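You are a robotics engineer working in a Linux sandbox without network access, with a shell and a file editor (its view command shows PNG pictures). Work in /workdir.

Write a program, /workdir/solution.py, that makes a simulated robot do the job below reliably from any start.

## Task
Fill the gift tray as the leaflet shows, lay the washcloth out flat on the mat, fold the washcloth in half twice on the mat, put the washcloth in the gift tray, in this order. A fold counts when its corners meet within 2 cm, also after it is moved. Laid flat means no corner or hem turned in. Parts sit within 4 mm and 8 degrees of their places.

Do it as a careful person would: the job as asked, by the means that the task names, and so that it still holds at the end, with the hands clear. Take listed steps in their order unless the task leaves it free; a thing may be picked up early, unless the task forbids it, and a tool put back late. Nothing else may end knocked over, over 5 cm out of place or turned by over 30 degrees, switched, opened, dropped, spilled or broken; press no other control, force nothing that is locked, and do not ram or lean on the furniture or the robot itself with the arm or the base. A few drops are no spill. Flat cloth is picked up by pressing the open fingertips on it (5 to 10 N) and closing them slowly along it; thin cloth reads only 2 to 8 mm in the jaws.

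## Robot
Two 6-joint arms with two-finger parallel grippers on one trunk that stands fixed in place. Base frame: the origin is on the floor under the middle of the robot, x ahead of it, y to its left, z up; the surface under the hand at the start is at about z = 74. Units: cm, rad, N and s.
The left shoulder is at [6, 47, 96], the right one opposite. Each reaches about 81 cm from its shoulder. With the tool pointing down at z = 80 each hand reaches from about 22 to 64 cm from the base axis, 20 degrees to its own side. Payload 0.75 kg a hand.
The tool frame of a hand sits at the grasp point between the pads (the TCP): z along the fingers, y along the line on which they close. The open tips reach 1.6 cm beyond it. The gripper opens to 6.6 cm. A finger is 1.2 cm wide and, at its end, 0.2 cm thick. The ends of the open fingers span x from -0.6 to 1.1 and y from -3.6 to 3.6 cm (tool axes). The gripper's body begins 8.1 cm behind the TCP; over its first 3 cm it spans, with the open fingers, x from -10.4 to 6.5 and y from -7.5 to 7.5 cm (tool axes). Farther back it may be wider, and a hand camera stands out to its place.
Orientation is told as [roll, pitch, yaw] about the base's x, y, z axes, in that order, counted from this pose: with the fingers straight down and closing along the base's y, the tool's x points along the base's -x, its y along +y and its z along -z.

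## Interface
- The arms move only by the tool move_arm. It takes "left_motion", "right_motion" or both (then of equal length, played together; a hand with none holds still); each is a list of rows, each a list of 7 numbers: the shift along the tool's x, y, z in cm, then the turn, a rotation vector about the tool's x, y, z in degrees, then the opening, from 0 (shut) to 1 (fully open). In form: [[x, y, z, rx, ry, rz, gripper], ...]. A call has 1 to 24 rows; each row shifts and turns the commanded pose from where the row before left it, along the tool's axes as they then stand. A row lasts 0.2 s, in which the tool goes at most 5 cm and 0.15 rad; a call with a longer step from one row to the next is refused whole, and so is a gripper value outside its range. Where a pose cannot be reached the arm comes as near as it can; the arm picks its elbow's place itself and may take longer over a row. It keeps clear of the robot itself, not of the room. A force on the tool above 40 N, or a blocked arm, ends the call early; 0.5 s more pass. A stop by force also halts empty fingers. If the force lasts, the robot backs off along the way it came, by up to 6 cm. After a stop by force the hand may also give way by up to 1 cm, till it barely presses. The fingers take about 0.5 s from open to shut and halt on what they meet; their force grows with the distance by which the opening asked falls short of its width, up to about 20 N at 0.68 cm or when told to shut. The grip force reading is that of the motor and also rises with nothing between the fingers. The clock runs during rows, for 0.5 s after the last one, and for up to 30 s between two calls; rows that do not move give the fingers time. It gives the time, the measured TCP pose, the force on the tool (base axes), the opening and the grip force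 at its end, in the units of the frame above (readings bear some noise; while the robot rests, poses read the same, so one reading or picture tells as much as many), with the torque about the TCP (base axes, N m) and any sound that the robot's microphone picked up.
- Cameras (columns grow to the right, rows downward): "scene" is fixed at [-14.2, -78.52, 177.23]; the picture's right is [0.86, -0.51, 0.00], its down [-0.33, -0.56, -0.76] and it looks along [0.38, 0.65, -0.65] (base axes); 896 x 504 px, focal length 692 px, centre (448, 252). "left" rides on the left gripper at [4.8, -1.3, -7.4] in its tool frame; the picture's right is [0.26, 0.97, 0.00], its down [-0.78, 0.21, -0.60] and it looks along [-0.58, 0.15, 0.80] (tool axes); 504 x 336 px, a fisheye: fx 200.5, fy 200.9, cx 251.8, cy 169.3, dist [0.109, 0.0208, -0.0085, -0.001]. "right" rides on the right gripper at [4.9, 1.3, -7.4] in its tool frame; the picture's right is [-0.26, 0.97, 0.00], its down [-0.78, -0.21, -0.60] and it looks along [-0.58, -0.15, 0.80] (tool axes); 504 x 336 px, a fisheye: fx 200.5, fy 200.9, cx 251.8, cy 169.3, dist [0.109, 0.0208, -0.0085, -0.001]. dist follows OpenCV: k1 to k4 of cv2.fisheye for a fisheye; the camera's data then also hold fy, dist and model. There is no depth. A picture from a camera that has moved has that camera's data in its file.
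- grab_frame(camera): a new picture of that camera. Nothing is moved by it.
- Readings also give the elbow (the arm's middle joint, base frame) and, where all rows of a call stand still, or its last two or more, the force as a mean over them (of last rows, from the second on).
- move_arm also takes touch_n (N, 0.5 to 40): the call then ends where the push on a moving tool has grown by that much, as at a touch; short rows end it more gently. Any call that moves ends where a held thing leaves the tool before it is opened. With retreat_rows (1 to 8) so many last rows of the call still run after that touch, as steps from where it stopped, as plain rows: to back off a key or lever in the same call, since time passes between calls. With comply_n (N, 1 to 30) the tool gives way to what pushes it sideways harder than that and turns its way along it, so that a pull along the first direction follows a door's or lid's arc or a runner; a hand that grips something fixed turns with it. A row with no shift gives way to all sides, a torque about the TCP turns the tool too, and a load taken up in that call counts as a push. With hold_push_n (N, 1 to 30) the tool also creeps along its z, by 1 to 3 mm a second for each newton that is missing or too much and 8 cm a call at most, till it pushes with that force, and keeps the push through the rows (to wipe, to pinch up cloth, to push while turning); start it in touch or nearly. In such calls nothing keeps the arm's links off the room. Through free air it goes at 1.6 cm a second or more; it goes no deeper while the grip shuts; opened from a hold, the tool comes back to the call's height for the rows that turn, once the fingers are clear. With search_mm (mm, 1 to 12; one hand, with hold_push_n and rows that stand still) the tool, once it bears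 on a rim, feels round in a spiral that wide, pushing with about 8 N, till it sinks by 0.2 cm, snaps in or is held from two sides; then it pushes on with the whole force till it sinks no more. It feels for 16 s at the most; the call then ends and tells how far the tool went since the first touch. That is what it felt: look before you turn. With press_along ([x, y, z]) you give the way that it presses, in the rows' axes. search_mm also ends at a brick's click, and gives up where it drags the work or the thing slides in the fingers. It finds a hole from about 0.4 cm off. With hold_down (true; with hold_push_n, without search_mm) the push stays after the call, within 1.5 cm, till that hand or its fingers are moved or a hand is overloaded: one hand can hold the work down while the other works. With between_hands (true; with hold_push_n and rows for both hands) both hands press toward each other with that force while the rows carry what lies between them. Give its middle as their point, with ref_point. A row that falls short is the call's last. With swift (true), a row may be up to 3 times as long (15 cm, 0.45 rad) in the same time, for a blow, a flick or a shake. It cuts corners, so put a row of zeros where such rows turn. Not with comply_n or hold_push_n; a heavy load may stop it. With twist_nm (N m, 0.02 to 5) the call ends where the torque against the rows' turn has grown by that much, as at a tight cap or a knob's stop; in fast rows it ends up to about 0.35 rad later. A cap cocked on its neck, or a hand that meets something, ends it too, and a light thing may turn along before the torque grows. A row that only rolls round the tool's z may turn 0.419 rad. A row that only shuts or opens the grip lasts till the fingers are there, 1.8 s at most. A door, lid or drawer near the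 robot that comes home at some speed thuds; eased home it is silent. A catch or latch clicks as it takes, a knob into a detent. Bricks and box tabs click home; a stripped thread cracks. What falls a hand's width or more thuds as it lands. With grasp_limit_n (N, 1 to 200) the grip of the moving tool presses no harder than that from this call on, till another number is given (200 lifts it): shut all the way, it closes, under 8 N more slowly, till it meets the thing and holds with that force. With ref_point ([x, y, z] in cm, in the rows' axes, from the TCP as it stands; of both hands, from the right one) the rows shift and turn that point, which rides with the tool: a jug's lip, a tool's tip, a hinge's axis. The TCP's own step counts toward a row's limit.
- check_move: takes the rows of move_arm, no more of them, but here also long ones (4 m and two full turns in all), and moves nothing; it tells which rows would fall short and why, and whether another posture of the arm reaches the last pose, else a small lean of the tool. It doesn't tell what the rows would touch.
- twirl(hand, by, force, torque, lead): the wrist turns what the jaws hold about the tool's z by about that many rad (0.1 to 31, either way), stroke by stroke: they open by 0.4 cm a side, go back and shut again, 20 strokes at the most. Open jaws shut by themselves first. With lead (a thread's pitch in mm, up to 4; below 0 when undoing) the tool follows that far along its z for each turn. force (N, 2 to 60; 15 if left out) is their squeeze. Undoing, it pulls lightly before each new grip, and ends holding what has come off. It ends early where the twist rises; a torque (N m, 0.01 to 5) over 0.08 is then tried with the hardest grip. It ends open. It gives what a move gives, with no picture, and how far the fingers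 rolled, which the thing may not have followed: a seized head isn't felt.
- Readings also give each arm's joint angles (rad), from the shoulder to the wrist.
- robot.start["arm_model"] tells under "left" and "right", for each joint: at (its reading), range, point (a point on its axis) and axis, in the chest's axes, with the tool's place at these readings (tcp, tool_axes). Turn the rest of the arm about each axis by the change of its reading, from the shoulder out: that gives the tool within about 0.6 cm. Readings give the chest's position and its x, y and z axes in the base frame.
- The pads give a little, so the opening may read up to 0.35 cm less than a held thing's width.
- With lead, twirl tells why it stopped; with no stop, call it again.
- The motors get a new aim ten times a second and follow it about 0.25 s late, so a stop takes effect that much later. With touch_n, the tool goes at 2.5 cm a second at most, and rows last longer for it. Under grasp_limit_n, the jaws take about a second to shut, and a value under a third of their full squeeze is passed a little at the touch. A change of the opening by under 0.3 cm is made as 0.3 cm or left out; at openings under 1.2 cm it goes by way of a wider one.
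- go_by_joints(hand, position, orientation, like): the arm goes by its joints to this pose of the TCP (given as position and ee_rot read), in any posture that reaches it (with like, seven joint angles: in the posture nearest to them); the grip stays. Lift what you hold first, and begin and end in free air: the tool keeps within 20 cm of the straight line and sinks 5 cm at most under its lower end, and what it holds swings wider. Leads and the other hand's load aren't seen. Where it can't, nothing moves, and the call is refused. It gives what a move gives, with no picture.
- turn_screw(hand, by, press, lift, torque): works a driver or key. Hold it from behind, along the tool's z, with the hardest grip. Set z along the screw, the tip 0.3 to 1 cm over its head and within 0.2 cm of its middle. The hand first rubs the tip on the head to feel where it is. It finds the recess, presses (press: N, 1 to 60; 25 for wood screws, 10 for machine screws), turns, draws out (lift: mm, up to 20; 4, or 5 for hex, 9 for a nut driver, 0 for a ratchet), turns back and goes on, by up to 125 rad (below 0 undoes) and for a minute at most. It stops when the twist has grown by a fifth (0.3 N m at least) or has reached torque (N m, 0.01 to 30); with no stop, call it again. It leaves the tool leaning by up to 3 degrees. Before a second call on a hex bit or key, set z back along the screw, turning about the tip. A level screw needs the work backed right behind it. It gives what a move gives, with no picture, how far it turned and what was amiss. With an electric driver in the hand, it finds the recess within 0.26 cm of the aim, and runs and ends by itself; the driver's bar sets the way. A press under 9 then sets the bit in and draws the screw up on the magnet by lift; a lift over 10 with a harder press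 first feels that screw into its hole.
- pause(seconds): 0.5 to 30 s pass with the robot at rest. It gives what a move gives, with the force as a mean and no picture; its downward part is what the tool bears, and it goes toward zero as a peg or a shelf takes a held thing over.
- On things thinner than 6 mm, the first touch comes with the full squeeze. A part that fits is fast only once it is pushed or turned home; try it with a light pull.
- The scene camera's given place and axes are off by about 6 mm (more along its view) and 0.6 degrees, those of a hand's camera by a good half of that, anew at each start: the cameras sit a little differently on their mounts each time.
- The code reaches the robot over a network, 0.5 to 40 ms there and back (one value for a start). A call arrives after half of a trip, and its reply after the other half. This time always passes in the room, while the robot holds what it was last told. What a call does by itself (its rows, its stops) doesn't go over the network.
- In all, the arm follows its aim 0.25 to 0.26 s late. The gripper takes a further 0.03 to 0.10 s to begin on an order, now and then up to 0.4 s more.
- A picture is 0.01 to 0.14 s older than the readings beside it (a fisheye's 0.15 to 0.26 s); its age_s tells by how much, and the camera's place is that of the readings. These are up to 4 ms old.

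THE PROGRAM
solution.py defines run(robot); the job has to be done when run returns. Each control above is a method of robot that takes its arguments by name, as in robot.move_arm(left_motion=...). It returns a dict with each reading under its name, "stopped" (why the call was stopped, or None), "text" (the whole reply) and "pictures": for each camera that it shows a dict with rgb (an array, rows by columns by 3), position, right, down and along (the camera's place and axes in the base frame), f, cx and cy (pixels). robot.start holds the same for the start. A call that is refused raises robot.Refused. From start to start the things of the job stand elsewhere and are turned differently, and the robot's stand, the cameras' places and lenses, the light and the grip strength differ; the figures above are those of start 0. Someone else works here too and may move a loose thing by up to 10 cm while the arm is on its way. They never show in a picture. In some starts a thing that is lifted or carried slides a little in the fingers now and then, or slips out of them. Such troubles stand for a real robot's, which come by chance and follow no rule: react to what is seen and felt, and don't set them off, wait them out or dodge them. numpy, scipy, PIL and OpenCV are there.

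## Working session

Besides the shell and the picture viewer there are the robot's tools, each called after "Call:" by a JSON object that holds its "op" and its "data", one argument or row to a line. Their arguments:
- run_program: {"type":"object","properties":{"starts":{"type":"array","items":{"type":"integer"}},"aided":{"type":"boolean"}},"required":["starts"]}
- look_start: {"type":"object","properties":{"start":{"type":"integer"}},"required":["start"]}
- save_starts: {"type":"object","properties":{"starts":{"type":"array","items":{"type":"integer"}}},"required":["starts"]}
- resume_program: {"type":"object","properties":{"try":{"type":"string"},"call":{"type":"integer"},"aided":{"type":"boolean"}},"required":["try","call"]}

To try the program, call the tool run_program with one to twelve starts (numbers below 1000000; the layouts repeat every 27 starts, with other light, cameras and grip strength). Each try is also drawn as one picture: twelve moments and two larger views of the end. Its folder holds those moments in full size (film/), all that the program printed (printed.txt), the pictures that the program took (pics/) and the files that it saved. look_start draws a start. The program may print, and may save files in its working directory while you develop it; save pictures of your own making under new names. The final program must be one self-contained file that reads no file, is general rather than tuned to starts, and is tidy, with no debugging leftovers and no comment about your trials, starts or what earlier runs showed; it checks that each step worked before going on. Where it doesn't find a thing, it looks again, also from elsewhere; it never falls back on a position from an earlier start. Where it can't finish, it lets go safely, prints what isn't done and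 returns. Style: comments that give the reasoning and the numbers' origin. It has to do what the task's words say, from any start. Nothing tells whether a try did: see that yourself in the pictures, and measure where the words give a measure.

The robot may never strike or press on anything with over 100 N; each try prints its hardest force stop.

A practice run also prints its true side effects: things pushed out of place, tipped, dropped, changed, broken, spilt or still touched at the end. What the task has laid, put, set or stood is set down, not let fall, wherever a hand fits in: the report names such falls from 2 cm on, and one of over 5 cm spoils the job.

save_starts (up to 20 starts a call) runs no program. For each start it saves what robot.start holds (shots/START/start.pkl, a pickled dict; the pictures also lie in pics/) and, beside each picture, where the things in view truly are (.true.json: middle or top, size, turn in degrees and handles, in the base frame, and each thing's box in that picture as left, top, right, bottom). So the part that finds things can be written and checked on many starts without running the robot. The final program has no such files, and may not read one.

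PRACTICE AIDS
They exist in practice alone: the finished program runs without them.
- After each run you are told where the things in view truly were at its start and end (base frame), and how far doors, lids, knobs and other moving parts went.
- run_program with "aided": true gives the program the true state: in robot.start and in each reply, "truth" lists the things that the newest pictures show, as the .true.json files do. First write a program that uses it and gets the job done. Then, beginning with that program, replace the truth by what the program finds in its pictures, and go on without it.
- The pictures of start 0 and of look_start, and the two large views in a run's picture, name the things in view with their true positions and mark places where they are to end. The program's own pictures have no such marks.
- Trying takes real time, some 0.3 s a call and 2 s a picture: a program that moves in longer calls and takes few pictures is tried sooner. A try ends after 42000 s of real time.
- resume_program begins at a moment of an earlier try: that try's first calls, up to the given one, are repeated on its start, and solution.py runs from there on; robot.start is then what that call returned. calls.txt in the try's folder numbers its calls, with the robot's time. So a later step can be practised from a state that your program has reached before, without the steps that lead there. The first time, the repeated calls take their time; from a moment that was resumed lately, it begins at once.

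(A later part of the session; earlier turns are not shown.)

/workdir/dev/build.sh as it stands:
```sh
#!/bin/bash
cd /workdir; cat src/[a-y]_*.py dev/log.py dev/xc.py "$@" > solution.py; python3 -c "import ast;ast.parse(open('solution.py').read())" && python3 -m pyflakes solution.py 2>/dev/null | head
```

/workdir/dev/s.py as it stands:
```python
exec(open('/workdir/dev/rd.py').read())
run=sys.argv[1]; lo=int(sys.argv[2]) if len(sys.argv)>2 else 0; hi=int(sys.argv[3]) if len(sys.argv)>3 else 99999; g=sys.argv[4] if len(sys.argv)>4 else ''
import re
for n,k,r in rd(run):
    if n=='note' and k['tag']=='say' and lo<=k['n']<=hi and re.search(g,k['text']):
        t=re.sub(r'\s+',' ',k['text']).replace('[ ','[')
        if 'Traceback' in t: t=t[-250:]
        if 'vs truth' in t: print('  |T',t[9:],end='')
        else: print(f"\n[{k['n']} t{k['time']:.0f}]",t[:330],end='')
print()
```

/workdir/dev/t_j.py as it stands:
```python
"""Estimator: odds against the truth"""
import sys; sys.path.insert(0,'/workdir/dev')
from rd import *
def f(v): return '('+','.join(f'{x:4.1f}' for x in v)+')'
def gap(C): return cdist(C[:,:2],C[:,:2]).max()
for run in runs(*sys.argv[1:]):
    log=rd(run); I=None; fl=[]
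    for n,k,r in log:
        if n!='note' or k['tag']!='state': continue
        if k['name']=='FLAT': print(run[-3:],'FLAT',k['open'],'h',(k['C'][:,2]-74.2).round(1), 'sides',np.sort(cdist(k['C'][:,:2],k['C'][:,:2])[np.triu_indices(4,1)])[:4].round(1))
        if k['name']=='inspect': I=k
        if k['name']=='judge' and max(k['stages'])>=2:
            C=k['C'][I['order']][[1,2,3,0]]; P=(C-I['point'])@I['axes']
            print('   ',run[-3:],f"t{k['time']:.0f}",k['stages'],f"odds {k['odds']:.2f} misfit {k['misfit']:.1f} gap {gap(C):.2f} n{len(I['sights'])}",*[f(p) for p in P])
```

Call:
{"op": "run_program", "data": {
  "starts": [433,434,445],
  "aided": true
}}

```text
start 433: the program ran to its end; ended at 126 s after 95 calls; force stops 0; side effects: gift insert is still touched; picture: runs/030_start433/film.png
truly, at the start (base frame, cm): gift tray middle [40.1, -38.2, 75.2], turned -88.0 degrees; wooden insert middle [28.0, 31.2, 75.5], turned -89.0 degrees; lavender candle middle [32.7, -43.0, 77.0], turned -88.0 degrees; bath salts bottle middle [40.4, -33.7, 78.1], turned -88.0 degrees; lip balm middle [40.7, -42.7, 77.7], turned -88.0 degrees; honey soap middle [32.4, -34.5, 76.9], turned -80.0 degrees; gift card middle [38.0, 21.9, 78.3], turned -63.0 degrees; washcloth middle [50.0, 19.1, 76.3], its own corners [[49.1, 20.4, 74.3], [41.5, 13.3, 74.4], [58.6, 16.4, 74.6], [59.7, 24.2, 74.3]], 28% lying open; mat top [44.4, -6.0, 74.2], turned -90.0 degrees; gift tray top [36.8, -38.3, 74.5], turned -88.0 degrees; card rest middle [38.0, 21.9, 75.3], turned -63.0 degrees; leaflet middle [79.8, -5.9, 87.3], turned -76.0 degrees
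truly, at the end (base frame, cm): gift tray middle [43.0, -44.2, 75.2], turned -88.0 degrees; wooden insert middle [53.4, -43.7, 81.1], turned -87.0 degrees; lavender candle middle [35.6, -48.9, 77.0], turned -89.0 degrees; bath salts bottle middle [43.4, -39.7, 78.1], turned -89.0 degrees; lip balm middle [43.6, -48.7, 77.7], turned -89.0 degrees; honey soap middle [35.4, -40.4, 76.9], turned -80.0 degrees; gift card middle [38.0, 21.9, 78.3], turned -63.0 degrees; washcloth middle [50.0, 19.1, 76.3], its own corners [[49.1, 20.4, 74.3], [41.5, 13.3, 74.4], [58.6, 16.4, 74.6], [59.7, 24.2, 74.3]], 28% lying open; mat top [44.4, -6.0, 74.2], turned -90.0 degrees; gift tray top [39.7, -44.3, 74.5], turned -88.0 degrees; card rest middle [38.0, 21.9, 75.3], turned -63.0 degrees
EXC TimeUp()
sim 126.1 real 373 cpu 21

start 434: the program ran to its end; ended at 126 s after 89 calls; force stops 0; side effects: none; picture: runs/030_start434/film.png
truly, at the start (base frame, cm): gift tray middle [42.8, -43.3, 75.2], turned 2.0 degrees; wooden insert middle [23.2, 37.4, 75.5], turned 91.0 degrees; lavender candle middle [47.6, -50.6, 77.0], turned 2.0 degrees; bath salts bottle middle [38.3, -43.0, 78.1], turned 2.0 degrees; lip balm middle [47.3, -42.6, 77.7], turned 2.0 degrees; honey soap middle [39.1, -50.9, 76.9], turned 10.0 degrees; gift card middle [38.7, 42.2, 78.3], turned -93.0 degrees; washcloth middle [47.0, 37.1, 76.2], its own corners [[45.1, 38.7, 74.3], [40.2, 27.1, 76.4], [55.8, 33.6, 74.3], [55.8, 42.5, 74.3]], 30% lying open; mat top [39.4, -1.0, 74.2], turned -90.0 degrees; gift tray top [42.9, -46.6, 74.5], turned 2.0 degrees; leaflet middle [72.7, -15.5, 87.3], turned -84.0 degrees; card rest middle [38.7, 42.2, 75.3], turned -93.0 degrees
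truly, at the end (base frame, cm): gift tray middle [42.8, -43.3, 75.2], turned 2.0 degrees; wooden insert middle [42.0, -0.2, 75.7], turned 91.0 degrees; lavender candle middle [47.6, -50.6, 77.0], turned 2.0 degrees; bath salts bottle middle [38.3, -43.0, 78.1], turned 2.0 degrees; lip balm middle [47.3, -42.6, 77.7], turned 2.0 degrees; honey soap middle [39.1, -50.9, 76.9], turned 10.0 degrees; gift card middle [29.7, -0.1, 78.5], turned -93.0 degrees; washcloth middle [47.0, 37.0, 76.2], its own corners [[45.1, 38.7, 74.3], [39.8, 27.3, 76.1], [55.9, 33.6, 74.3], [55.8, 42.5, 74.3]], 31% lying open; mat top [39.4, -1.0, 74.2], turned -90.0 degrees; gift tray top [42.9, -46.6, 74.5], turned 2.0 degrees; card rest middle [29.8, 0.0, 75.5], turned -93.0 degrees; leaflet middle [72.7, -15.5, 87.3], turned -84.0 degrees
EXC TimeUp()
sim 125.8 real 373 cpu 24

start 445: the program ran to its end; ended at 125 s after 94 calls; force stops 0; side effects: gift insert is still touched; picture: runs/030_start445/film.png
truly, at the start (base frame, cm): gift tray middle [52.0, -37.7, 75.2], turned -20.0 degrees; wooden insert middle [29.9, 41.4, 75.5], turned -86.0 degrees; lavender candle middle [53.7, -46.2, 77.0], turned -20.0 degrees; bath salts bottle middle [48.0, -35.7, 78.1], turned -20.0 degrees; lip balm middle [56.4, -38.7, 77.7], turned -20.0 degrees; honey soap middle [45.7, -43.4, 76.9], turned -12.0 degrees; gift card middle [46.0, 45.6, 78.3], turned -118.0 degrees; washcloth middle [50.8, 29.9, 76.1], its own corners [[48.9, 31.4, 74.3], [45.4, 20.2, 75.5], [60.4, 26.0, 74.3], [57.8, 38.4, 74.3]], 31% lying open; mat top [44.4, 4.0, 74.2], turned -90.0 degrees; gift tray top [50.9, -40.8, 74.5], turned -20.0 degrees; card rest middle [46.0, 45.6, 75.3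], turned -118.0 degrees
truly, at the end (base frame, cm): gift tray middle [47.2, -37.8, 75.2], turned -20.0 degrees; wooden insert middle [53.5, -33.9, 79.7], turned -21.0 degrees; lavender candle middle [48.9, -46.4, 77.0], turned -20.0 degrees; bath salts bottle middle [43.2, -35.7, 78.1], turned -20.0 degrees; lip balm middle [51.7, -38.8, 77.7], turned -20.0 degrees; honey soap middle [40.9, -43.4, 76.9], turned -12.0 degrees; gift card middle [46.0, 45.6, 78.3], turned -118.0 degrees; washcloth middle [50.8, 29.9, 76.1], its own corners [[48.9, 31.4, 74.3], [45.4, 20.2, 75.5], [60.4, 26.0, 74.3], [57.8, 38.4, 74.3]], 31% lying open; mat top [44.4, 4.0, 74.2], turned -90.0 degrees; card rest middle [46.0, 45.6, 75.3], turned -118.0 degrees
EXC TimeUp()
sim 125.4 real 349 cpu 23
```

```bash
cd /workdir; for r in 433 434 445; do echo == $r; python3 dev/s.py 030_start$r 0 999 '^(?!.*audit)' | cut -c1-170 | tail -22; done
```

```text
== 433
[41 t51] take tray [0.11 -0.19 0.1 ] [0.2 0.4 1. ]
[42 t52] width 0.56 27.2
[54 t69] refit insert [0.01 -0.01 0.13 0.05 -0.06 -0.13] 0.96 354  |T  [-0.02 -0.04 0.06] -0.3
[56 t71] take insert [0.05 -0.06 0.09] [-0.2 0.8 1.2]
[57 t72] width 5.74 27.3
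[61 t77] refit insert held [-0.04 0.04 -0.02 0.23 -0.23 -0.09] 0.88 302  |T  [-0.02 -0.08 0.02] 0.3
[62 t78] set down insert [0.1 -0.06 -0.03 0. -0. -0. ] [-1.4 3.8 4.5]
[75 t97] refit insert [0.1 0.11 0.01 0.02 -0.01 0.05] 0.91 317  |T  [0.01 0.01 0.01] -0.1
[79 t102] take insert [-0.01 -0.03 0.08] [-1.4 -3.5 0.8]
[80 t103] width 5.74 27.6
[84 t109] refit insert held [-0.03 -0. 0.03 -0.22 0.43 0.17] 0.8 254  |T  [0.01 -0.03 -0.02] -0.3
[84 t109] refit tray [0.03 -0.01 -0. -0. -0. 0.04] 0.9 155  |T  [0.04 0.03 -0.04] -0.2
[86 t112] way [1. 1. 0.]
[87 t114] sweep [-0.28 -0.28 -0.01] [-0.25 -0.25 0.07 -4.02 3. -0.12] [0.3 -0.9 3.9]
[88 t116] sweep [-0.28 0.5 -0.18] [-0.24 0.28 -0.32 -5.04 3.05 -0.27] [-3.6 0.9 0.3]
[89 t117] sweep [-0.28 0.7 -0.54] [-0.3 0.5 -0.53 -4.95 3.16 0.01] [-6.7 -0.7 2.7]
[90 t119] sweep [0.5 0.6 -0.7] [0.05 0.64 -0.79 -0.1 3.07 0.85] [3.5 1. -2.3]
[91 t120] sweep [0.9 0.6 -0.7] [0.32 0.64 -0.81 0.01 2.97 0.74] [1.6 2.6 -2.3]
[92 t121] sweep [1.15 0.85 -1.07] [0.5 0.84 -0.87 -0.1 2.95 0.61] [-6.3 1.8 5.1]
[93 t123] sweep [0.5 0.84 -1.17] [0.62 0.89 -0.88 0.13 -0.06 0.11] [-2.9 -1. 7.2]
[94 t124] sweep [0.62 0.89 -2.3 ] [0.62 0.95 -1.43 0.13 -0.03 0.1 ] [-5.5 -2. 15.5]
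[95 t126] m trails by as much ~~~~~~~~~~^^ File "solution.py", line 342, in pause self.call("pause", seconds=seconds) ~~~~~~~~~^^^^^^^^^^^^^^^^^^^^^^^^^^ File "solution.p
== 434

[36 t33] tray shift [0. 0. 0.]
[39 t49] refit card rest [-0.02 0.07 -0.05 0.03 -0.13 -0.05] 0.88 109  |T  [0.01 0.02 -0.04] -0.2
[41 t54] take card rest [0.05 -0.18 0.11] [0.7 0.1 2.4]
[42 t55] width 3.12 25.7
[47 t64] refit card rest held [-0.04 0.06 0.05 0.21 0.33 -0.03] 0.79 63  |T  [0.04 0.06 -0.08] -0.3
[48 t65] set down card rest [-0.12 -0.14 -0.07 -0. 0.01 -0. ] [-3.2 4.6 9.1]
[53 t73] refit insert [0.05 0.02 0.06 -0.08 -0.31 0.04] 0.91 287  |T  [0.1 0.04 0.04] 0.2
[66 t95] refit insert [-0.02 -0.08 -0.07 -0.05 0.2 -0.09] 0.92 322  |T  [-0.02 -0.07 0.04] -0.4
[68 t97] take insert [-0.12 -0.09 0.17] [0. 0.6 0.8]
[69 t99] width 5.76 26.1
[73 t105] refit insert held [0.02 -0.04 0.02 0.08 0.02 0.47] 0.83 263  |T  [0.01 0.03 -0.03] 0.1
[74 t106] set down insert [0.1 -0.12 -0.03 -0. -0. 0. ] [-3.6 5. 3.1]
[87 t124] refit insert [-0.02 -0.08 0.02 -0.15 -0.28 0.37] 0.95 348  |T  [0.08 -0.11 0.02] 0.0
[89 t126] take insert [0.14 -0.02 0.07] [-3.7 -4.1 0.7]
[89 t126] le "solution.py", line 433, in grip self.call("move_arm", **motions, grasp_limit_n=limit) ~~~~~~~~~^^^^^^^^^^^^^^^^^^^^^^^^^^^^^^^^^^^^^^^^^^^^ File "solution.p
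== 445

[36 t34] tray shift [-4. 0. 0.]
[39 t48] refit tray [0.02 -0. 0. -0. -0. -0.02] 0.91 135  |T  [0.04 0.11 -0.03] 0.3
[42 t53] take tray [-0.03 -0. 0.1 ] [0.7 0.1 0.8]
[43 t54] width 0.57 27.1
[55 t73] refit insert [0.07 0.01 -0.02 0.05 0.28 -0.27] 0.18 66  |T  [-7.85 1.5 -0.04] 0.3
[55 t73] LOST the insert is no longer where it was
[65 t87] refit insert [0.01 0.07 -0.11 -0.05 0.18 -0.05] 0.92 337  |T  [-0.04 0.1 0.06] 0.2
[67 t90] take insert [0.1 -0.02 0.05] [0.8 0.5 1.5]
[68 t91] width 5.73 26.3
[72 t96] refit insert held [-0. 0.11 -0.04 0.55 -0.02 0.18] 0.86 293  |T  [-0.01 0.02 -0.07] 0.4
[73 t97] set down insert [0.01 0. -0.05 0.01 0. -0. ] [-2. 4. 3.8]
[86 t115] refit insert [-0.03 0.02 -0.03 0. 0.14 0.02] 0.92 321  |T  [-0.08 0.05 -0.03] 0.3
[89 t118] take insert [0.03 0.1 0. ] [0. 0. 1.1]
[90 t119] width 5.73 27.0
[94 t125] refit insert held [-0.01 -0. -0.06 -0.24 0.16 -0.32] 0.8 258  |T  [0.02 0.03 -0.06] 0.1
[94 t125] refit tray [-0.02 -0.02 -0. -0. 0. -0.17] 0.75 86  |T  [0.01 0.12 -0.08] -0.4
[94 t125] arrived = self.play(aims, speed, openings, **options) File "solution.py", line 377, in play reply = self.call("move_arm", **motions, **options) File "solution.p
```

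```bash
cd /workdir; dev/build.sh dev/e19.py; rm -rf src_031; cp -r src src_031
```

```text
(no output)
```

Call:
{"op": "run_program", "data": {
  "starts": [459,460,461,464,467,469,472,478,483],
  "aided": true
}}

```text
start 459: the simulator could not run this start; take another

start 460: the program ran to its end; ended at 1479 s after 983 calls; force stops 0; side effects: none; picture: runs/031_start460/film.png
truly, at the start (base frame, cm): gift tray middle [40.1, -38.2, 75.2], turned -88.0 degrees; wooden insert middle [28.0, 31.2, 75.5], turned -89.0 degrees; lavender candle middle [32.7, -43.0, 77.0], turned -88.0 degrees; bath salts bottle middle [40.4, -33.7, 78.1], turned -88.0 degrees; lip balm middle [40.7, -42.7, 77.7], turned -88.0 degrees; honey soap middle [32.4, -34.5, 76.9], turned -80.0 degrees; gift card middle [38.0, 21.9, 78.3], turned -63.0 degrees; washcloth middle [50.0, 19.1, 76.3], its own corners [[49.1, 20.4, 74.3], [41.5, 13.3, 74.4], [58.6, 16.4, 74.6], [59.7, 24.2, 74.3]], 28% lying open; mat top [44.4, -6.0, 74.2], turned -90.0 degrees; gift tray top [36.8, -38.3, 74.5], turned -88.0 degrees; card rest middle [38.0, 21.9, 75.3], turned -63.0 degrees
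truly, at the end (base frame, cm): gift tray middle [42.1, -44.0, 75.2], turned -92.0 degrees; wooden insert middle [52.3, -44.5, 76.0], turned -92.0 degrees; lavender candle middle [52.6, -37.4, 78.4], turned -101.0 degrees; bath salts bottle middle [52.1, -49.2, 79.5], turned -92.0 degrees; lip balm middle [52.1, -52.8, 79.1], turned -92.0 degrees; honey soap middle [51.4, -43.4, 78.3], turned -91.0 degrees; gift card middle [54.1, -43.4, 79.4], turned -92.0 degrees; washcloth middle [36.2, -0.6, 75.1], its own corners [[33.0, -20.0, 74.5], [34.7, -8.5, 77.3], [32.9, 19.7, 77.0], [48.4, -2.4, 74.8]], 47% lying open; mat top [44.4, -6.0, 74.2], turned -90.0 degrees; gift tray top [38.8, -43.9, 74.5], turned -92.0 degrees; card rest middle [37.8, 21.9, 75.3], turned -63.0 degrees
filled 346
done 680
sim 1478.7 real 9750 cpu 336

start 461: the program ran to its end; ended at 1326 s after 816 calls; force stops 1, the hardest at 61 N; side effects: none; picture: runs/031_start461/film.png
truly, at the start (base frame, cm): gift tray middle [42.8, -43.3, 75.2], turned 2.0 degrees; wooden insert middle [23.2, 37.4, 75.5], turned 91.0 degrees; lavender candle middle [47.6, -50.6, 77.0], turned 2.0 degrees; bath salts bottle middle [38.3, -43.0, 78.1], turned 2.0 degrees; lip balm middle [47.3, -42.6, 77.7], turned 2.0 degrees; honey soap middle [39.1, -50.9, 76.9], turned 10.0 degrees; gift card middle [38.7, 42.2, 78.3], turned -93.0 degrees; washcloth middle [47.0, 37.1, 76.2], its own corners [[45.1, 38.7, 74.3], [40.2, 27.1, 76.4], [55.8, 33.6, 74.3], [55.8, 42.5, 74.3]], 30% lying open; mat top [39.4, -1.0, 74.2], turned -90.0 degrees; gift tray top [42.9, -46.6, 74.5], turned 2.0 degrees; card rest middle [38.7, 42.2, 75.3], turned -93.0 degrees
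truly, at the end (base frame, cm): gift tray middle [43.0, -43.1, 75.2], turned 7.0 degrees; wooden insert middle [41.8, -33.0, 76.0], turned 6.0 degrees; lavender candle middle [41.0, -39.1, 77.0], turned 24.0 degrees; bath salts bottle middle [39.4, -42.4, 78.1], turned -7.0 degrees; lip balm middle [47.4, -42.0, 77.7], turned 1.0 degrees; honey soap middle [40.7, -34.1, 78.3], turned 5.0 degrees; gift card middle [40.5, -31.5, 79.4], turned 6.0 degrees; washcloth middle [40.7, -47.5, 76.7], its own corners [[48.3, -52.7, 74.8], [47.7, -53.3, 74.9], [48.8, -52.2, 75.0], [47.5, -51.1, 77.4]], 21% lying open; mat top [39.4, -1.0, 74.2], turned -90.0 degrees
RIGID the candle could not be handled
sim 1326.4 real 8773 cpu 398

start 464: the program ran to its end; ended at 1388 s after 862 calls; force stops 0; side effects: none; picture: runs/031_start464/film.png
truly, at the start (base frame, cm): gift tray middle [45.0, -24.3, 75.3], turned 85.0 degrees; wooden insert middle [28.3, 20.6, 75.7], turned -87.0 degrees; lavender candle middle [52.8, -20.4, 77.2], turned 85.0 degrees; bath salts bottle middle [44.1, -28.7, 78.2], turned 85.0 degrees; lip balm middle [44.8, -19.8, 77.9], turned 85.0 degrees; honey soap middle [52.1, -28.9, 77.0], turned 93.0 degrees; gift card middle [34.2, 39.7, 78.3], turned -63.0 degrees; washcloth middle [56.3, 35.9, 76.1], its own corners [[53.7, 37.8, 74.3], [51.7, 25.0, 75.1], [66.8, 32.1, 74.3], [63.4, 43.7, 74.3]], 33% lying open; mat top [39.4, -1.0, 74.2], turned -90.0 degrees; gift tray top [48.3, -24.5, 74.6], turned 85.0 degrees; card rest middle [34.2, 39.7, 75.3], turned -63.0 degrees; leaflet middle [72.8, -3.0, 87.3], turned -92.0 degrees
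truly, at the end (base frame, cm): gift tray middle [44.1, -39.0, 75.2], turned 88.0 degrees; wooden insert middle [33.8, -38.7, 76.0], turned 88.0 degrees; lavender candle middle [33.5, -45.8, 78.4], turned 86.0 degrees; bath salts bottle middle [34.1, -34.1, 79.5], turned 90.0 degrees; lip balm middle [34.1, -30.4, 79.1], turned 93.0 degrees; honey soap middle [34.8, -39.7, 78.3], turned 87.0 degrees; gift card middle [32.1, -39.8, 79.4], turned 88.0 degrees; washcloth middle [38.2, 4.8, 75.4], its own corners [[30.6, -7.1, 74.5], [30.3, 22.4, 74.5], [45.8, 3.2, 75.4], [38.5, -10.9, 74.9]], 47% lying open; mat top [39.4, -1.0, 74.2], turned -90.0 degrees; gift tray top [47.4, -39.1, 74.5], turned 88.0 degrees; card rest middle [34.4, 39.7, 75.3], turned -63.0 degrees
filled 424
sim 1388.4 real 8611 cpu 328

start 467: the program ran to its end; ended at 1318 s after 865 calls; force stops 0; side effects: none; picture: runs/031_start467/film.png
truly, at the start (base frame, cm): gift tray middle [47.2, -35.2, 75.4], turned 30.0 degrees; wooden insert middle [29.8, 11.8, 75.6], turned 118.0 degrees; lavender candle middle [54.9, -39.5, 77.1], turned 30.0 degrees; bath salts bottle middle [43.1, -37.1, 78.2], turned 30.0 degrees; lip balm middle [50.9, -32.6, 77.9], turned 30.0 degrees; honey soap middle [47.5, -43.7, 77.0], turned 38.0 degrees; gift card middle [31.7, 29.1, 78.3], turned -120.0 degrees; washcloth middle [51.5, 18.5, 76.4], its own corners [[50.0, 19.6, 74.2], [45.7, 8.0, 74.9], [60.7, 17.5, 74.6], [59.5, 25.7, 74.3]], 29% lying open; mat top [39.4, -11.0, 74.2], turned -90.0 degrees; gift tray top [48.9, -38.1, 74.6], turned 30.0 degrees; card rest middle [31.7, 29.1, 75.3], turned -120.0 degrees
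truly, at the end (base frame, cm): gift tray middle [45.6, -51.3, 75.2], turned 33.0 degrees; wooden insert middle [40.2, -42.8, 76.0], turned 33.0 degrees; lavender candle middle [34.1, -46.6, 78.4], turned 34.0 degrees; bath salts bottle middle [44.2, -40.3, 79.5], turned 31.0 degrees; lip balm middle [47.2, -38.3, 79.1], turned 21.0 degrees; honey soap middle [39.7, -44.2, 78.3], turned 32.0 degrees; gift card middle [38.5, -41.9, 79.4], turned 33.0 degrees; washcloth middle [48.3, -10.2, 74.7], its own corners [[58.3, 5.2, 74.5], [51.7, -17.0, 74.5], [39.8, -29.1, 74.5], [30.9, -0.7, 74.8]], 85% lying open; mat top [39.4, -11.0, 74.2], turned -90.0 degrees; gift tray top [47.4, -54.1, 74.5], turned 33.0 degrees; card rest middle [31.5, 29.2, 75.3], turned -119.0 degrees
filled 362
sim 1317.8 real 8173 cpu 341

start 469: the program ran to its end; ended at 1225 s after 790 calls; force stops 0; side effects: none; picture: runs/031_start469/film.png
truly, at the start (base frame, cm): gift tray middle [44.6, -36.6, 75.3], turned -21.0 degrees; wooden insert middle [25.6, 29.6, 75.5], turned -87.0 degrees; lavender candle middle [46.1, -45.2, 77.1], turned -21.0 degrees; bath salts bottle middle [40.5, -34.5, 78.2], turned -21.0 degrees; lip balm middle [49.0, -37.7, 77.8], turned -21.0 degrees; honey soap middle [38.2, -42.2, 77.0], turned -13.0 degrees; gift card middle [36.0, 33.9, 78.3], turned -78.0 degrees; washcloth middle [48.6, 19.3, 76.2], its own corners [[46.5, 21.1, 74.3], [41.6, 10.4, 74.7], [56.9, 16.6, 74.5], [57.7, 24.5, 74.3]], 30% lying open; mat top [39.4, -6.0, 74.2], turned -90.0 degrees; gift tray top [43.4, -39.6, 74.6], turned -21.0 degrees; card rest middle [36.0, 33.9, 75.3], turned -78.0 degrees
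truly, at the end (base frame, cm): gift tray middle [43.6, -47.1, 75.2], turned -15.0 degrees; wooden insert middle [46.1, -37.2, 76.0], turned -15.0 degrees; lavender candle middle [39.2, -35.3, 78.4], turned -19.0 degrees; bath salts bottle middle [50.6, -38.4, 79.5], turned -14.0 degrees; lip balm middle [54.2, -39.3, 79.1], turned -15.0 degrees; honey soap middle [44.8, -37.9, 78.3], turned -16.0 degrees; gift card middle [45.6, -35.4, 79.4], turned -15.0 degrees; washcloth middle [41.0, -49.3, 76.0], its own corners [[44.5, -57.0, 75.3], [45.3, -58.6, 75.2], [45.8, -57.3, 77.0], [45.1, -57.1, 74.8]], 26% lying open; gift tray top [42.8, -50.3, 74.5], turned -15.0 degrees; card rest middle [35.8, 34.0, 75.3], turned -78.0 degrees
filled 486
done 789
sim 1225.1 real 7407 cpu 316

start 472: the simulator could not run this start; take another

start 478: the simulator could not run this start; take another

start 483: the program ran to its end; ended at 1518 s after 962 calls; force stops 0; side effects: none; picture: runs/031_start483/film.png
truly, at the start (base frame, cm): gift tray middle [54.1, -34.1, 75.2], turned 28.0 degrees; wooden insert middle [32.8, 40.2, 75.5], turned -85.0 degrees; lavender candle middle [61.6, -38.6, 77.0], turned 28.0 degrees; bath salts bottle middle [49.9, -35.8, 78.1], turned 28.0 degrees; lip balm middle [57.9, -31.6, 77.7], turned 28.0 degrees; honey soap middle [54.1, -42.6, 76.9], turned 36.0 degrees; gift card middle [40.2, 39.2, 78.3], turned -83.0 degrees; washcloth middle [57.4, 46.6, 76.4], its own corners [[56.7, 47.4, 74.3], [49.3, 39.3, 74.3], [66.1, 47.0, 75.9], [67.4, 51.6, 74.3]], 26% lying open; mat top [49.4, 9.0, 74.2], turned -90.0 degrees; gift tray top [55.7, -37.0, 74.5], turned 28.0 degrees; card rest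 middle [40.2, 39.2, 75.3], turned -83.0 degrees
truly, at the end (base frame, cm): gift tray middle [48.3, -33.9, 75.2], turned 28.0 degrees; wooden insert middle [43.5, -24.8, 76.0], turned 28.0 degrees; lavender candle middle [37.2, -28.1, 78.4], turned 27.0 degrees; bath salts bottle middle [47.5, -22.6, 79.5], turned 36.0 degrees; lip balm middle [50.8, -20.8, 79.1], turned 29.0 degrees; honey soap middle [42.9, -26.2, 78.3], turned 27.0 degrees; gift card middle [41.8, -23.8, 79.4], turned 28.0 degrees; washcloth middle [38.4, 4.5, 75.5], its own corners [[37.6, -2.7, 75.5], [24.1, 18.3, 75.8], [41.8, 9.2, 74.6], [48.7, -11.6, 74.7]], 46% lying open; mat top [49.4, 9.0, 74.2], turned -90.0 degrees; gift tray top [49.8, -36.8, 74.5], turned 28.0 degrees; card rest middle [40.3, 39.2, 75.3], turned -83.0 degrees
filled 500
sim 1518.3 real 9304 cpu 243
```

```bash
cd /workdir; ls runs | grep 031; cat runs/031_start459/printed.txt 2>/dev/null | head; for r in 460 461 464 467 469 483; do echo == $r; python3 dev/s.py 031_start$r 0 9999 'LOST|odds|STOP|FAILED|^size' | cut -c1-150; done
```

```text
031_start459
031_start460
031_start461
031_start464
031_start467
031_start469
031_start472
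031_start478
031_start483
filled 409
done 738
== 460

[383 t504] size [30.11 15.35] 442 87.0
[407 t546] odds 0.395
[426 t574] size [15.17 15.48] 224 88.0
[446 t606] odds 0.555
[481 t660] size [15.7 16.02] 235 -7.0
[496 t680] odds 0.75
[667 t928] size [30.04 15.42] 446 87.0
[690 t968] odds 0.72
[709 t996] size [15.23 15.58] 225 88.0
[729 t1026] odds 0.55
[739 t1065] STOP stopped in row 2 (right hand): the held thing left the tool; the commanded pose is now the measured one
[765 t1143] size [15.03 16.65] 221 -6.0
[780 t1163] odds 0.68
[864 t1283] size [30.47 15.61] 444 86.0
[887 t1322] odds 0.74
[906 t1350] size [15.43 15.55] 225 86.0
[926 t1381] odds 0.74
[936 t1396] STOP stopped in row 2 (right hand): the held thing left the tool; the commanded pose is now the measured one
[962 t1436] size [17.29 15.86] 233 -9.0
[962 t1436] LOST Lost('the washcloth does not lie in its place')
== 461

[55 t75] STOP stopped in row 6 (left hand): the force on the tool changed by as much as was asked; the commanded pose now lies on the row's line, as f
[182 t252] STOP stopped in row 13 (right hand): the held thing left the tool; the commanded pose is now the measured one
[182 t252] LOST the candle slipped out of the right hand
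[188 t258] LOST the candle cannot be brought within reach
[200 t285] LOST the candle cannot be brought within reach
[212 t308] LOST the candle cannot be brought within reach
[224 t331] LOST the candle cannot be brought within reach
[236 t354] LOST the candle cannot be brought within reach
[248 t376] LOST the candle cannot be brought within reach
[260 t397] LOST the candle cannot be brought within reach
[272 t420] sist(things[shape], lambda: self.pack(shape)) ~~~~~~~~~~~~^^^^^^^^^^^^^^^^^^^^^^^^^^^^^^^^^^^^^^^^^ File "solution.py", line 1639, in persi
[408 t619] size [29.3 14.85] 386 92.0
[408 t619] LOST Lost('the washcloth is not folded in half')
[420 t635] STOP stopped in row 4 (left hand): the held thing left the tool; the commanded pose is now the measured one
[420 t635] LOST Lost('a hand was stopped on its way')
[436 t652] LOST the cloth's tip is no longer where it was
[562 t822] size [29.55 13.94] 363 88.0
[562 t822] LOST Lost('the washcloth is not folded in half')
[582 t856] STOP stopped in row 7 (right hand): the held thing left the tool; the commanded pose is now the measured one
[582 t856] LOST Lost('a hand was stopped on its way')
[701 t1141] size [29.44 15.7 ] 415 87.0
[723 t1181] odds 0.42
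[742 t1213] size [15.03 15.7 ] 208 90.0
[763 t1248] odds 0.43
[802 t1307] size [14.22 16.7 ] 193 -81.0
[802 t1307] LOST Lost('the washcloth is not folded in half')
[813 t1323] STOP stopped in row 5 (right hand): the force on the tool passed its limit at 61 N (the readings are from after the stop); the commanded p
[813 t1323] LOST Lost('a hand was stopped on its way')
== 464

[107 t140] LOST the insert is not in its seat
[404 t542] size [30.19 15.33] 438 91.0
[427 t582] odds 0.705
[447 t610] size [15.32 16.07] 228 93.0
[467 t643] odds 0.775
[503 t700] size [16.14 19.3 ] 232 -100.0
[503 t700] LOST Lost('the washcloth is not folded in half')
[609 t848] size [30.08 15.43] 438 91.0
[632 t887] odds 0.735
[632 t887] LOST Lost('bad strip')
[744 t1190] size [30.17 15.68] 441 96.0
[766 t1229] odds 0.68
[786 t1259] size [15.33 15.78] 223 97.0
[806 t1293] odds 0.64
[841 t1350] size [13.95 24.66] 222 -110.0
[841 t1350] LOST Lost('the washcloth is not folded in half')
== 467

[55 t72] LOST the insert is no longer where it was
[400 t522] size [30.16 15.6 ] 447 87.0
[422 t563] odds 0.44
[441 t591] size [15.02 15.27] 218 86.0
[461 t619] odds 0.81
[461 t619] LOST Lost('the washcloth cannot be carried to the tray')
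[544 t738] size [31.25 15.3 ] 437 84.0
[567 t778] odds 0.395
[586 t806] size [15.42 15.09] 222 84.0
[606 t835] odds 0.76
[606 t835] LOST Lost('the washcloth cannot be carried to the tray')
[648 t904] STOP stopped in row 15 (left hand): the held thing left the tool; the commanded pose is now the measured one
[648 t904] LOST a hand was stopped on its way
[753 t1092] size [29.95 15.68] 452 88.0
[776 t1184] odds 0.725
[795 t1212] size [14.88 15.59] 216 87.0
[815 t1239] odds 0.885
[815 t1239] LOST Lost('the washcloth cannot be carried to the tray')
== 469

[86 t121] STOP stopped in row 2 (left hand): the held thing left the tool; the commanded pose is now the measured one
[86 t121] LOST the insert slipped out of the left hand
[102 t149] STOP stopped in row 16 (left hand): the held thing left the tool; the commanded pose is now the measured one
[102 t149] LOST the insert slipped out of the left hand
[161 t237] LOST the insert would not go into the tray
[445 t605] size [29.5 15.62] 426 82.0
[468 t646] odds 0.67
[487 t674] size [15.23 15.64] 222 82.0
[508 t710] odds 0.84
[543 t766] size [15.42 15.81] 229 -116.0
[559 t789] odds 0.795
[673 t951] size [30.18 15.49] 449 89.0
[695 t992] odds 0.305
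[714 t1020] size [15.08 16. ] 225 91.0
[735 t1055] odds 0.745
[771 t1195] size [15.3 16.83] 232 -113.0
[787 t1218] odds 0.87
== 483

[106 t146] LOST the insert would not go into the tray
[154 t216] LOST the insert would not go into the tray
[384 t518] LOST the left hand missed the cloth
[494 t679] size [30.13 15.75] 448 -90.0
[517 t718] odds 0.485
[537 t748] size [15.31 15.73] 225 -90.0
[557 t782] odds 0.535
[564 t792] STOP stopped in row 2 (right hand): the held thing left the tool; the commanded pose is now the measured one
[591 t837] size [15.36 16.11] 211 44.0
[591 t837] LOST Lost('the right hand cannot reach [60. -36. 84.]')
[665 t949] size [30.68 15.43] 442 -92.0
[688 t987] odds 0.665
[708 t1017] size [14.88 16.45] 225 -96.0
[728 t1045] odds 0.475
[760 t1208] size [16.31 16.42] 235 -52.0
[760 t1208] LOST Lost('the washcloth does not lie in its place')
[845 t1331] size [29.98 15.8 ] 443 -90.0
[868 t1368] odds 0.77
[888 t1398] size [14.75 15.53] 216 -90.0
[908 t1426] odds 0.915
[941 t1479] size [15.79 15.7 ] 206 39.0
[941 t1479] LOST Lost('the right hand cannot reach [59. -37. 84.]')
```

```bash
cd /workdir; python3 dev/t_j.py 031 | cut -c1-200; python3 dev/t_g6.py 031 | cut -c1-230
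```

```text
460 FLAT 0.99 h [0.4 0.3 0.8 0.6] sides [29.1 29.3 29.5 29.5]
    460 t606 [1, 0, 2] odds 0.56 misfit 27.4 gap 2.04 n5 (-2.1,-0.6, 0.3) (-1.6,-0.8, 0.7) (-0.1,-0.1, 1.3) (-1.2,-0.7, 2.9)
    460 t680 [1, 0, 2, 3] odds 0.75 misfit 33.6 gap 2.09 n5 (-2.1,-0.9, 0.3) (-1.5,-1.4, 0.6) (-0.1,-0.1, 0.5) (-1.4,-0.2, 2.7)
460 FLAT 1.0 h [0.3 0.3 0.7 1.7] sides [28.6 28.8 29.2 29.5]
    460 t1026 [1, 0, 2] odds 0.55 misfit 14.9 gap 1.90 n5 (-2.2,-0.3, 0.3) (-1.8,-0.5, 0.8) (-0.3,-0.1, 1.2) (-1.6,-0.5, 3.2)
    460 t1163 [1, 0, 2, 3] odds 0.68 misfit 26.5 gap 2.21 n5 (-2.4,-0.9, 0.3) (-2.2,-0.9, 0.8) (-0.3,-0.0, 0.6) (-1.4,-0.1, 1.9)
460 FLAT 1.0 h [0.3 0.3 1.5 0.3] sides [28.4 29.  29.3 29.7]
    460 t1381 [1, 0, 2] odds 0.74 misfit 15.7 gap 1.80 n5 (-2.1,-0.3, 0.4) (-1.5,-0.6, 0.7) (-0.4,-0.1, 1.5) (-1.3,-0.8, 3.2)
461 FLAT 0.97 h [0.3 1.  0.5 0.3] sides [28.4 29.1 29.2 29.5]
461 FLAT 0.98 h [1.7 0.3 0.6 1.1] sides [28.2 28.3 28.9 29.4]
461 FLAT 0.98 h [0.7 0.3 0.7 1.7] sides [28.5 28.5 28.8 29.3]
    461 t1248 [1, 0, 2] odds 0.43 misfit 51.8 gap 2.26 n4 (-1.4,-0.5, 0.3) (-0.2,-1.4, 0.5) (-1.8,-0.0, 1.6) (-1.2,-2.2, 2.8)
464 FLAT 1.0 h [0.8 0.3 0.6 0.7] sides [29.  29.1 29.3 29.8]
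    464 t643 [1, 0, 2] odds 0.78 misfit 17.9 gap 1.84 n5 (-0.8,-1.1, 0.3) (-0.3,-1.2, 0.8) (-0.1,-0.1, 1.1) (-1.5,-1.3, 2.5)
464 FLAT 1.0 h [0.6 1.  0.3 0.3] sides [29.  29.2 29.6 29.6]
464 FLAT 1.0 h [0.3 0.8 1.1 0.6] sides [28.8 29.1 29.8 29.8]
    464 t1293 [1, 0, 2] odds 0.64 misfit 25.9 gap 1.94 n5 (-2.1,-0.2, 0.3) (-1.3,-1.0, 0.8) (-0.1, 0.0, 1.3) (-1.0,-1.5, 2.3)
467 FLAT 1.0 h [0.4 0.3 0.9 0.5] sides [29.1 29.3 29.4 29.5]
    467 t619 [1, 0, 2] odds 0.81 misfit 32.5 gap 1.43 n5 (-1.0,-0.1, 0.3) (-0.7,-0.3, 0.9) (-0.4, 0.0, 2.0) (-1.6,-0.7, 2.8)
467 FLAT 1.0 h [0.3 1.3 0.4 0.4] sides [28.6 29.2 29.3 29.7]
    467 t835 [1, 0, 2] odds 0.76 misfit 45.0 gap 1.65 n5 (-1.1,-0.2, 0.3) (-0.7,-0.5, 0.8) (-0.2,-0.0, 1.3) (-1.8,-0.6, 2.4)
467 FLAT 1.0 h [0.5 0.3 1.2 0.7] sides [29.1 29.4 29.6 29.7]
    467 t1239 [1, 0, 2] odds 0.89 misfit 21.2 gap 1.25 n5 (-1.7,-0.1, 0.3) (-1.4,-0.2, 0.8) (-0.5,-0.3, 2.1) (-1.6,-0.9, 2.9)
469 FLAT 1.0 h [0.7 0.4 0.3 1.9] sides [28.7 28.9 29.5 29.7]
    469 t710 [1, 0, 2] odds 0.84 misfit 30.0 gap 1.51 n5 (-0.5,-0.0, 0.4) (-1.6,-0.3, 0.8) (-0.1,-0.3, 3.1) (-1.4,-0.4, 3.7)
    469 t789 [1, 0, 2, 3] odds 0.80 misfit 46.4 gap 1.68 n5 (-0.4,-0.6, 0.3) (-1.3,-0.2, 0.4) ( 0.1,-0.0, 2.3) (-1.5,-0.3, 3.3)
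469 FLAT 1.0 h [0.3 0.3 1.3 0.8] sides [29.2 29.3 29.5 29.6]
    469 t1055 [1, 0, 2] odds 0.74 misfit 27.8 gap 1.49 n5 (-1.4,-0.9, 0.3) (-0.9,-1.6, 0.8) (-0.4,-0.2, 0.7) (-1.3,-0.5, 2.9)
    469 t1218 [1, 0, 2, 3] odds 0.87 misfit 35.9 gap 1.79 n5 (-1.4,-0.9, 0.3) (-1.3,-1.5, 0.8) (-0.1,-0.1, 0.7) (-1.5,-0.2, 2.5)
483 FLAT 1.0 h [1.  1.8 0.3 0.3] sides [28.5 28.7 29.4 29.7]
    483 t782 [1, 0, 2] odds 0.54 misfit 16.1 gap 1.66 n5 (-1.6,-0.1, 0.4) (-0.6,-0.5, 0.8) (-0.3,-0.0, 1.4) (-1.0,-1.5, 2.7)
483 FLAT 0.99 h [0.5 0.5 0.5 0.3] sides [28.3 29.1 29.2 29.5]
    483 t1045 [1, 0, 2] odds 0.47 misfit 23.1 gap 1.60 n5 (-1.1,-1.2, 0.3) (-0.5,-1.7, 0.8) (-0.3,-0.1, 0.8) (-0.9,-1.3, 2.1)
483 FLAT 1.0 h [0.6 0.7 0.7 1.1] sides [29.  29.4 29.5 29.6]
    483 t1426 [1, 0, 2] odds 0.92 misfit 15.6 gap 1.50 n5 (-0.9, 0.0, 0.3) (-0.5,-0.2, 1.1) (-0.4,-0.2, 1.7) (-1.3,-1.4, 2.5)
460 t497 F1 hem err (-0.03, 0.11) ( 0.20, 0.23) w [0.24, 0.27] look err (-0.27, 0.14) ( 0.01, 0.41) x [26.5 28.1] a ( 0.47, 0.72) b ( 0.61,-0.17) h ( 0.30, 0.40, 1.20, 1.30)
       F2 start err ( 0.03,-0.35) goal err ( 0.12,-0.19) pinch ( 1.15,-7.46) w0.54 l4 far moved (-0.00, 0.05) top-tip ( 4.10, 7.31) mid ( 1.18, 0.32) up ( 1.07, 0.56) 2.04
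460 t926 F1 hem err (-0.10, 0.23) ( 0.25, 0.06) w [0.24, 0.27] look err (-0.29, 0.04) ( 0.19, 0.30) x [26.8 28.1] a ( 0.38, 0.51) b ( 0.31,-0.29) h ( 0.30, 0.30, 0.80, 1.00)
       F2 start err ( 0.04,-0.13) goal err (-0.05,-0.12) pinch ( 1.15,-7.41) w0.81 l4 far moved ( 0.05, 0.00) top-tip ( 4.06, 6.93) mid ( 1.05, 0.10) up ( 1.28, 0.46) 1.90
460 t1280 F1 hem err (-0.08, 0.12) (-0.01, 0.30) w [0.24, 0.27] look err (-0.40, 0.14) ( 0.17, 0.54) x [27.3 29.3] a ( 0.94, 1.06) b ( 0.41,-0.17) h ( 0.30, 0.90, 1.30, 1.50)
       F2 start err ( 0.03,-0.04) goal err ( 0.19,-0.14) pinch ( 1.08,-7.26) w0.57 l6 far moved ( 0.10, 0.06) top-tip ( 3.95, 6.99) mid ( 1.00, 0.02) up ( 0.95, 0.77) 1.80
461 t616 F1 hem err (-0.22, 0.23) ( 0.15, 0.01) w [0.23, 0.26] look err (-0.32, 3.01) ( 0.33, 0.13) x [31.8 26.6] a ( 0.62, 3.85) b ( 0.36,-0.27) h ( 0.30, 0.30, 1.70, 2.30)
461 t812 F1 hem err (-0.43, 0.15) ( 0.25, 0.02) w [0.26, 0.26] look err (-0.04, 1.57) ( 0.29, 2.95) x [28.8 30.8] a ( 0.89, 1.47) b ( 0.59, 1.55) h ( 0.30, 0.30, 1.70, 3.30)
461 t1138 F1 hem err (-0.42, 0.13) ( 0.01, 0.09) w [0.26, 0.29] look err (-0.05, 0.25) ( 2.30, 1.87) x [27.2 27. ] a ( 1.01, 1.80) b ( 1.10,-0.80) h ( 0.30, 0.30, 0.40, 1.10)
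       F2 start err ( 0.21, 0.27) goal err ( 0.41,-0.24) pinch ( 1.36,-6.96) w1.01 l10 far moved ( 0.45,-0.03) top-tip ( 2.41, 6.94) mid (-0.69,-0.19) up (-0.62, 2.17) 2.26
464 t539 F1 hem err ( 0.01, 0.22) (-0.01, 0.27) w [0.29, 0.26] look err (-0.12, 0.06) (-0.02, 0.22) x [28.5 27.3] a ( 0.20, 0.09) b ( 0.49,-0.12) h ( 0.30, 0.30, 1.20, 1.00)
       F2 start err ( 0.23,-0.04) goal err (-0.02,-0.25) pinch ( 1.34,-7.24) w0.70 l8 far moved ( 0.10, 0.05) top-tip ( 3.00, 7.90) mid (-0.29, 0.51) up ( 1.32, 1.28) 1.84
464 t846 F1 hem err (-0.04, 0.20) ( 0.03, 0.08) w [0.29, 0.26] look err (-0.16, 0.17) ( 0.08, 0.17) x [29.9 28.5] a ( 2.75, 0.85) b (-0.01,-0.20) h ( 0.30, 0.30, 1.30, 0.80)
464 t1187 F1 hem err (-0.01, 0.11) ( 0.06, 0.22) w [0.29, 0.26] look err ( 0.03, 0.06) ( 0.15, 0.41) x [31.8 27.2] a ( 1.61, 1.76) b ( 0.86,-0.95) h ( 0.30, 0.30, 1.70, 1.20)
       F2 start err ( 0.14, 0.18) goal err (-0.14, 0.09) pinch ( 1.43,-7.23) w0.67 l10 far moved ( 0.02, 0.15) top-tip ( 4.30, 6.87) mid ( 1.09,-0.18) up ( 0.88, 1.51) 1.94
467 t519 F1 hem err (-0.11, 0.22) ( 0.28, 0.13) w [0.26, 0.28] look err (-0.23, 0.20) (-0.07, 0.30) x [26.3 27.7] a ( 0.66, 0.93) b ( 0.31,-0.19) h ( 0.30, 0.40, 1.20, 1.10)
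       F2 start err (-0.00,-0.36) goal err ( 0.04,-0.19) pinch ( 1.19,-7.64) w1.16 l0 far moved ( 0.05, 0.00) top-tip ( 2.96, 7.23) mid (-0.19,-0.11) up ( 1.26, 0.68) 1.43
467 t735 F1 hem err (-0.01, 0.10) ( 0.03, 0.21) w [0.25, 0.28] look err (-0.28, 0.17) ( 0.14, 0.41) x [25.9 28.6] a ( 0.61, 0.96) b ( 0.44,-0.36) h ( 0.60, 0.30, 1.00, 1.80)
       F2 start err ( 0.20,-0.32) goal err ( 0.00,-0.09) pinch ( 1.32,-7.70) w1.08 l0 far moved ( 0.04, 0.10) top-tip ( 3.24, 7.29) mid (-0.10, 0.04) up ( 1.55, 0.56) 1.65
467 t1071 F1 hem err (-0.20, 0.00) ( 0.01,-0.00) w [0.28, 0.6] look err (-0.27, 0.12) ( 0.13, 0.25) x [27.  27.6] a ( 0.78, 0.92) b ( 0.30,-0.09) h ( 0.30, 0.30, 1.00, 0.50)
       F2 start err ( 0.10, 0.00) goal err ( 0.07,-0.18) pinch ( 1.28,-7.21) w0.64 l0 far moved ( 0.00, 0.00) top-tip ( 3.61, 6.79) mid ( 0.52,-0.43) up ( 1.08, 0.64) 1.25
469 t603 F1 hem err (-0.18, 0.22) ( 0.00, 0.00) w [0.25, 0.27] look err ( 0.05, 0.40) (-0.06, 0.41) x [27.1 31.4] a ( 0.62, 0.60) b (-1.19,-0.18) h ( 0.30, 0.40, 0.80, 1.60)
       F2 start err ( 0.21, 0.03) goal err ( 0.44,-0.13) pinch ( 1.37,-7.15) w0.92 l6 far moved (-0.01, 0.05) top-tip ( 2.95, 7.04) mid ( 0.28,-0.16) up ( 1.30, 0.10) 1.51
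469 t949 F1 hem err (-0.20, 0.09) (-0.01, 0.22) w [0.25, 0.23] look err (-0.12, 0.21) ( 0.00, 0.22) x [26.3 26.4] a ( 0.70, 0.70) b ( 0.60,-0.60) h ( 0.30, 0.30, 1.30, 1.60)
       F2 start err (-0.08,-0.58) goal err (-0.03, 0.23) pinch ( 1.00,-7.70) w0.56 l0 far moved ( 0.00, 0.00) top-tip ( 3.40, 7.65) mid ( 0.28, 0.91) up ( 0.89, 0.32) 1.49
483 t677 F1 hem err (-0.20, 0.23) ( 0.07, 0.15) w [0.28, 0.25] look err (-0.02, 0.13) ( 0.12, 0.37) x [32.6 31.4] a ( 0.97, 1.66) b ( 0.98,-0.44) h ( 0.30, 1.00, 1.50, 0.90)
       F2 start err ( 0.08, 0.18) goal err ( 0.10,-0.09) pinch ( 1.32,-7.17) w0.70 l6 far moved ( 0.05, 0.15) top-tip ( 3.55, 6.86) mid ( 0.45,-0.45) up ( 0.70, 1.50) 1.66
483 t946 F1 hem err (-0.19, 0.04) ( 0.08, 0.23) w [0.28, 0.25] look err (-0.13, 0.14) ( 0.16, 0.14) x [34.6 32.8] a ( 0.47,-0.43) b ( 0.47,-0.43) h ( 0.90, 0.60, 1.00, 1.20)
       F2 start err ( 0.02, 0.08) goal err ( 0.10,-0.31) pinch ( 1.28,-7.33) w0.56 l8 far moved ( 0.00, 0.00) top-tip ( 3.10, 8.37) mid ( 0.18, 0.74) up ( 0.55, 1.28) 1.60
483 t1329 F1 hem err (-0.06, 0.12) ( 0.19, 0.21) w [0.25, 0.25] look err ( 0.07, 0.15) ( 0.13, 0.21) x [33.1 31.7] a ( 0.98, 1.45) b ( 0.38,-0.32) h ( 0.40, 0.30, 1.60, 1.70)
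       F2 start err ( 0.06, 0.24) goal err ( 0.00,-0.18) pinch ( 1.17,-7.12) w0.62 l6 far moved ( 0.05, 0.05) top-tip ( 3.11, 6.73) mid (-0.16,-0.70) up ( 0.91, 1.19) 1.50
```

```bash
cd /workdir; for r in 459 472 478; do ls -la runs/031_start$r | head -12; cat runs/031_start$r/printed.txt; ls runs/031_start$r/pics | wc -l; tail -3 runs/031_start$r/calls.txt | cut -c1-200; done; du -sh runs/031_start460; ls runs/031_start460
```

```text
total 232
drwxr-xr-x   4 agent agent   4096 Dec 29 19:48 .
drwxr-xr-x 177 agent agent   4096 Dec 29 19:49 ..
drwxr-xr-x   2 agent agent  36864 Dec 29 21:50 .link
drwxr-xr-x   2 agent agent  12288 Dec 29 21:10 pics
-rw-r--r--   1 agent agent     20 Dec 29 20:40 printed.txt
-rw-r--r--   1 agent agent 169514 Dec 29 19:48 solution.py
filled 409
done 738
336
total 232
drwxr-xr-x   4 agent agent   4096 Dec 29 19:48 .
drwxr-xr-x 177 agent agent   4096 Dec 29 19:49 ..
drwxr-xr-x   2 agent agent  36864 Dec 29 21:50 .link
drwxr-xr-x   2 agent agent  12288 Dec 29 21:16 pics
-rw-r--r--   1 agent agent     11 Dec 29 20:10 printed.txt
-rw-r--r--   1 agent agent 169514 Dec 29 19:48 solution.py
filled 430
330
total 232
drwxr-xr-x   4 agent agent   4096 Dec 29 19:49 .
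drwxr-xr-x 177 agent agent   4096 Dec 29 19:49 ..
drwxr-xr-x   2 agent agent  36864 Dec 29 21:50 .link
drwxr-xr-x   2 agent agent  12288 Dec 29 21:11 pics
-rw-r--r--   1 agent agent     11 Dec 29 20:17 printed.txt
-rw-r--r--   1 agent agent 169514 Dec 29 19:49 solution.py
filled 488
306
111M	runs/031_start460
calls.txt
film
film.png
log.pkl
pics
pics_0.pkl
pics_1.pkl
pics_2.pkl
pics_3.pkl
printed.txt
solution.pytail: cannot open 'runs/031_start459/calls.txt' for reading: No such file or directory
tail: cannot open 'runs/031_start472/calls.txt' for reading: No such file or directory
tail: cannot open 'runs/031_start478/calls.txt' for reading: No such file or directory
```

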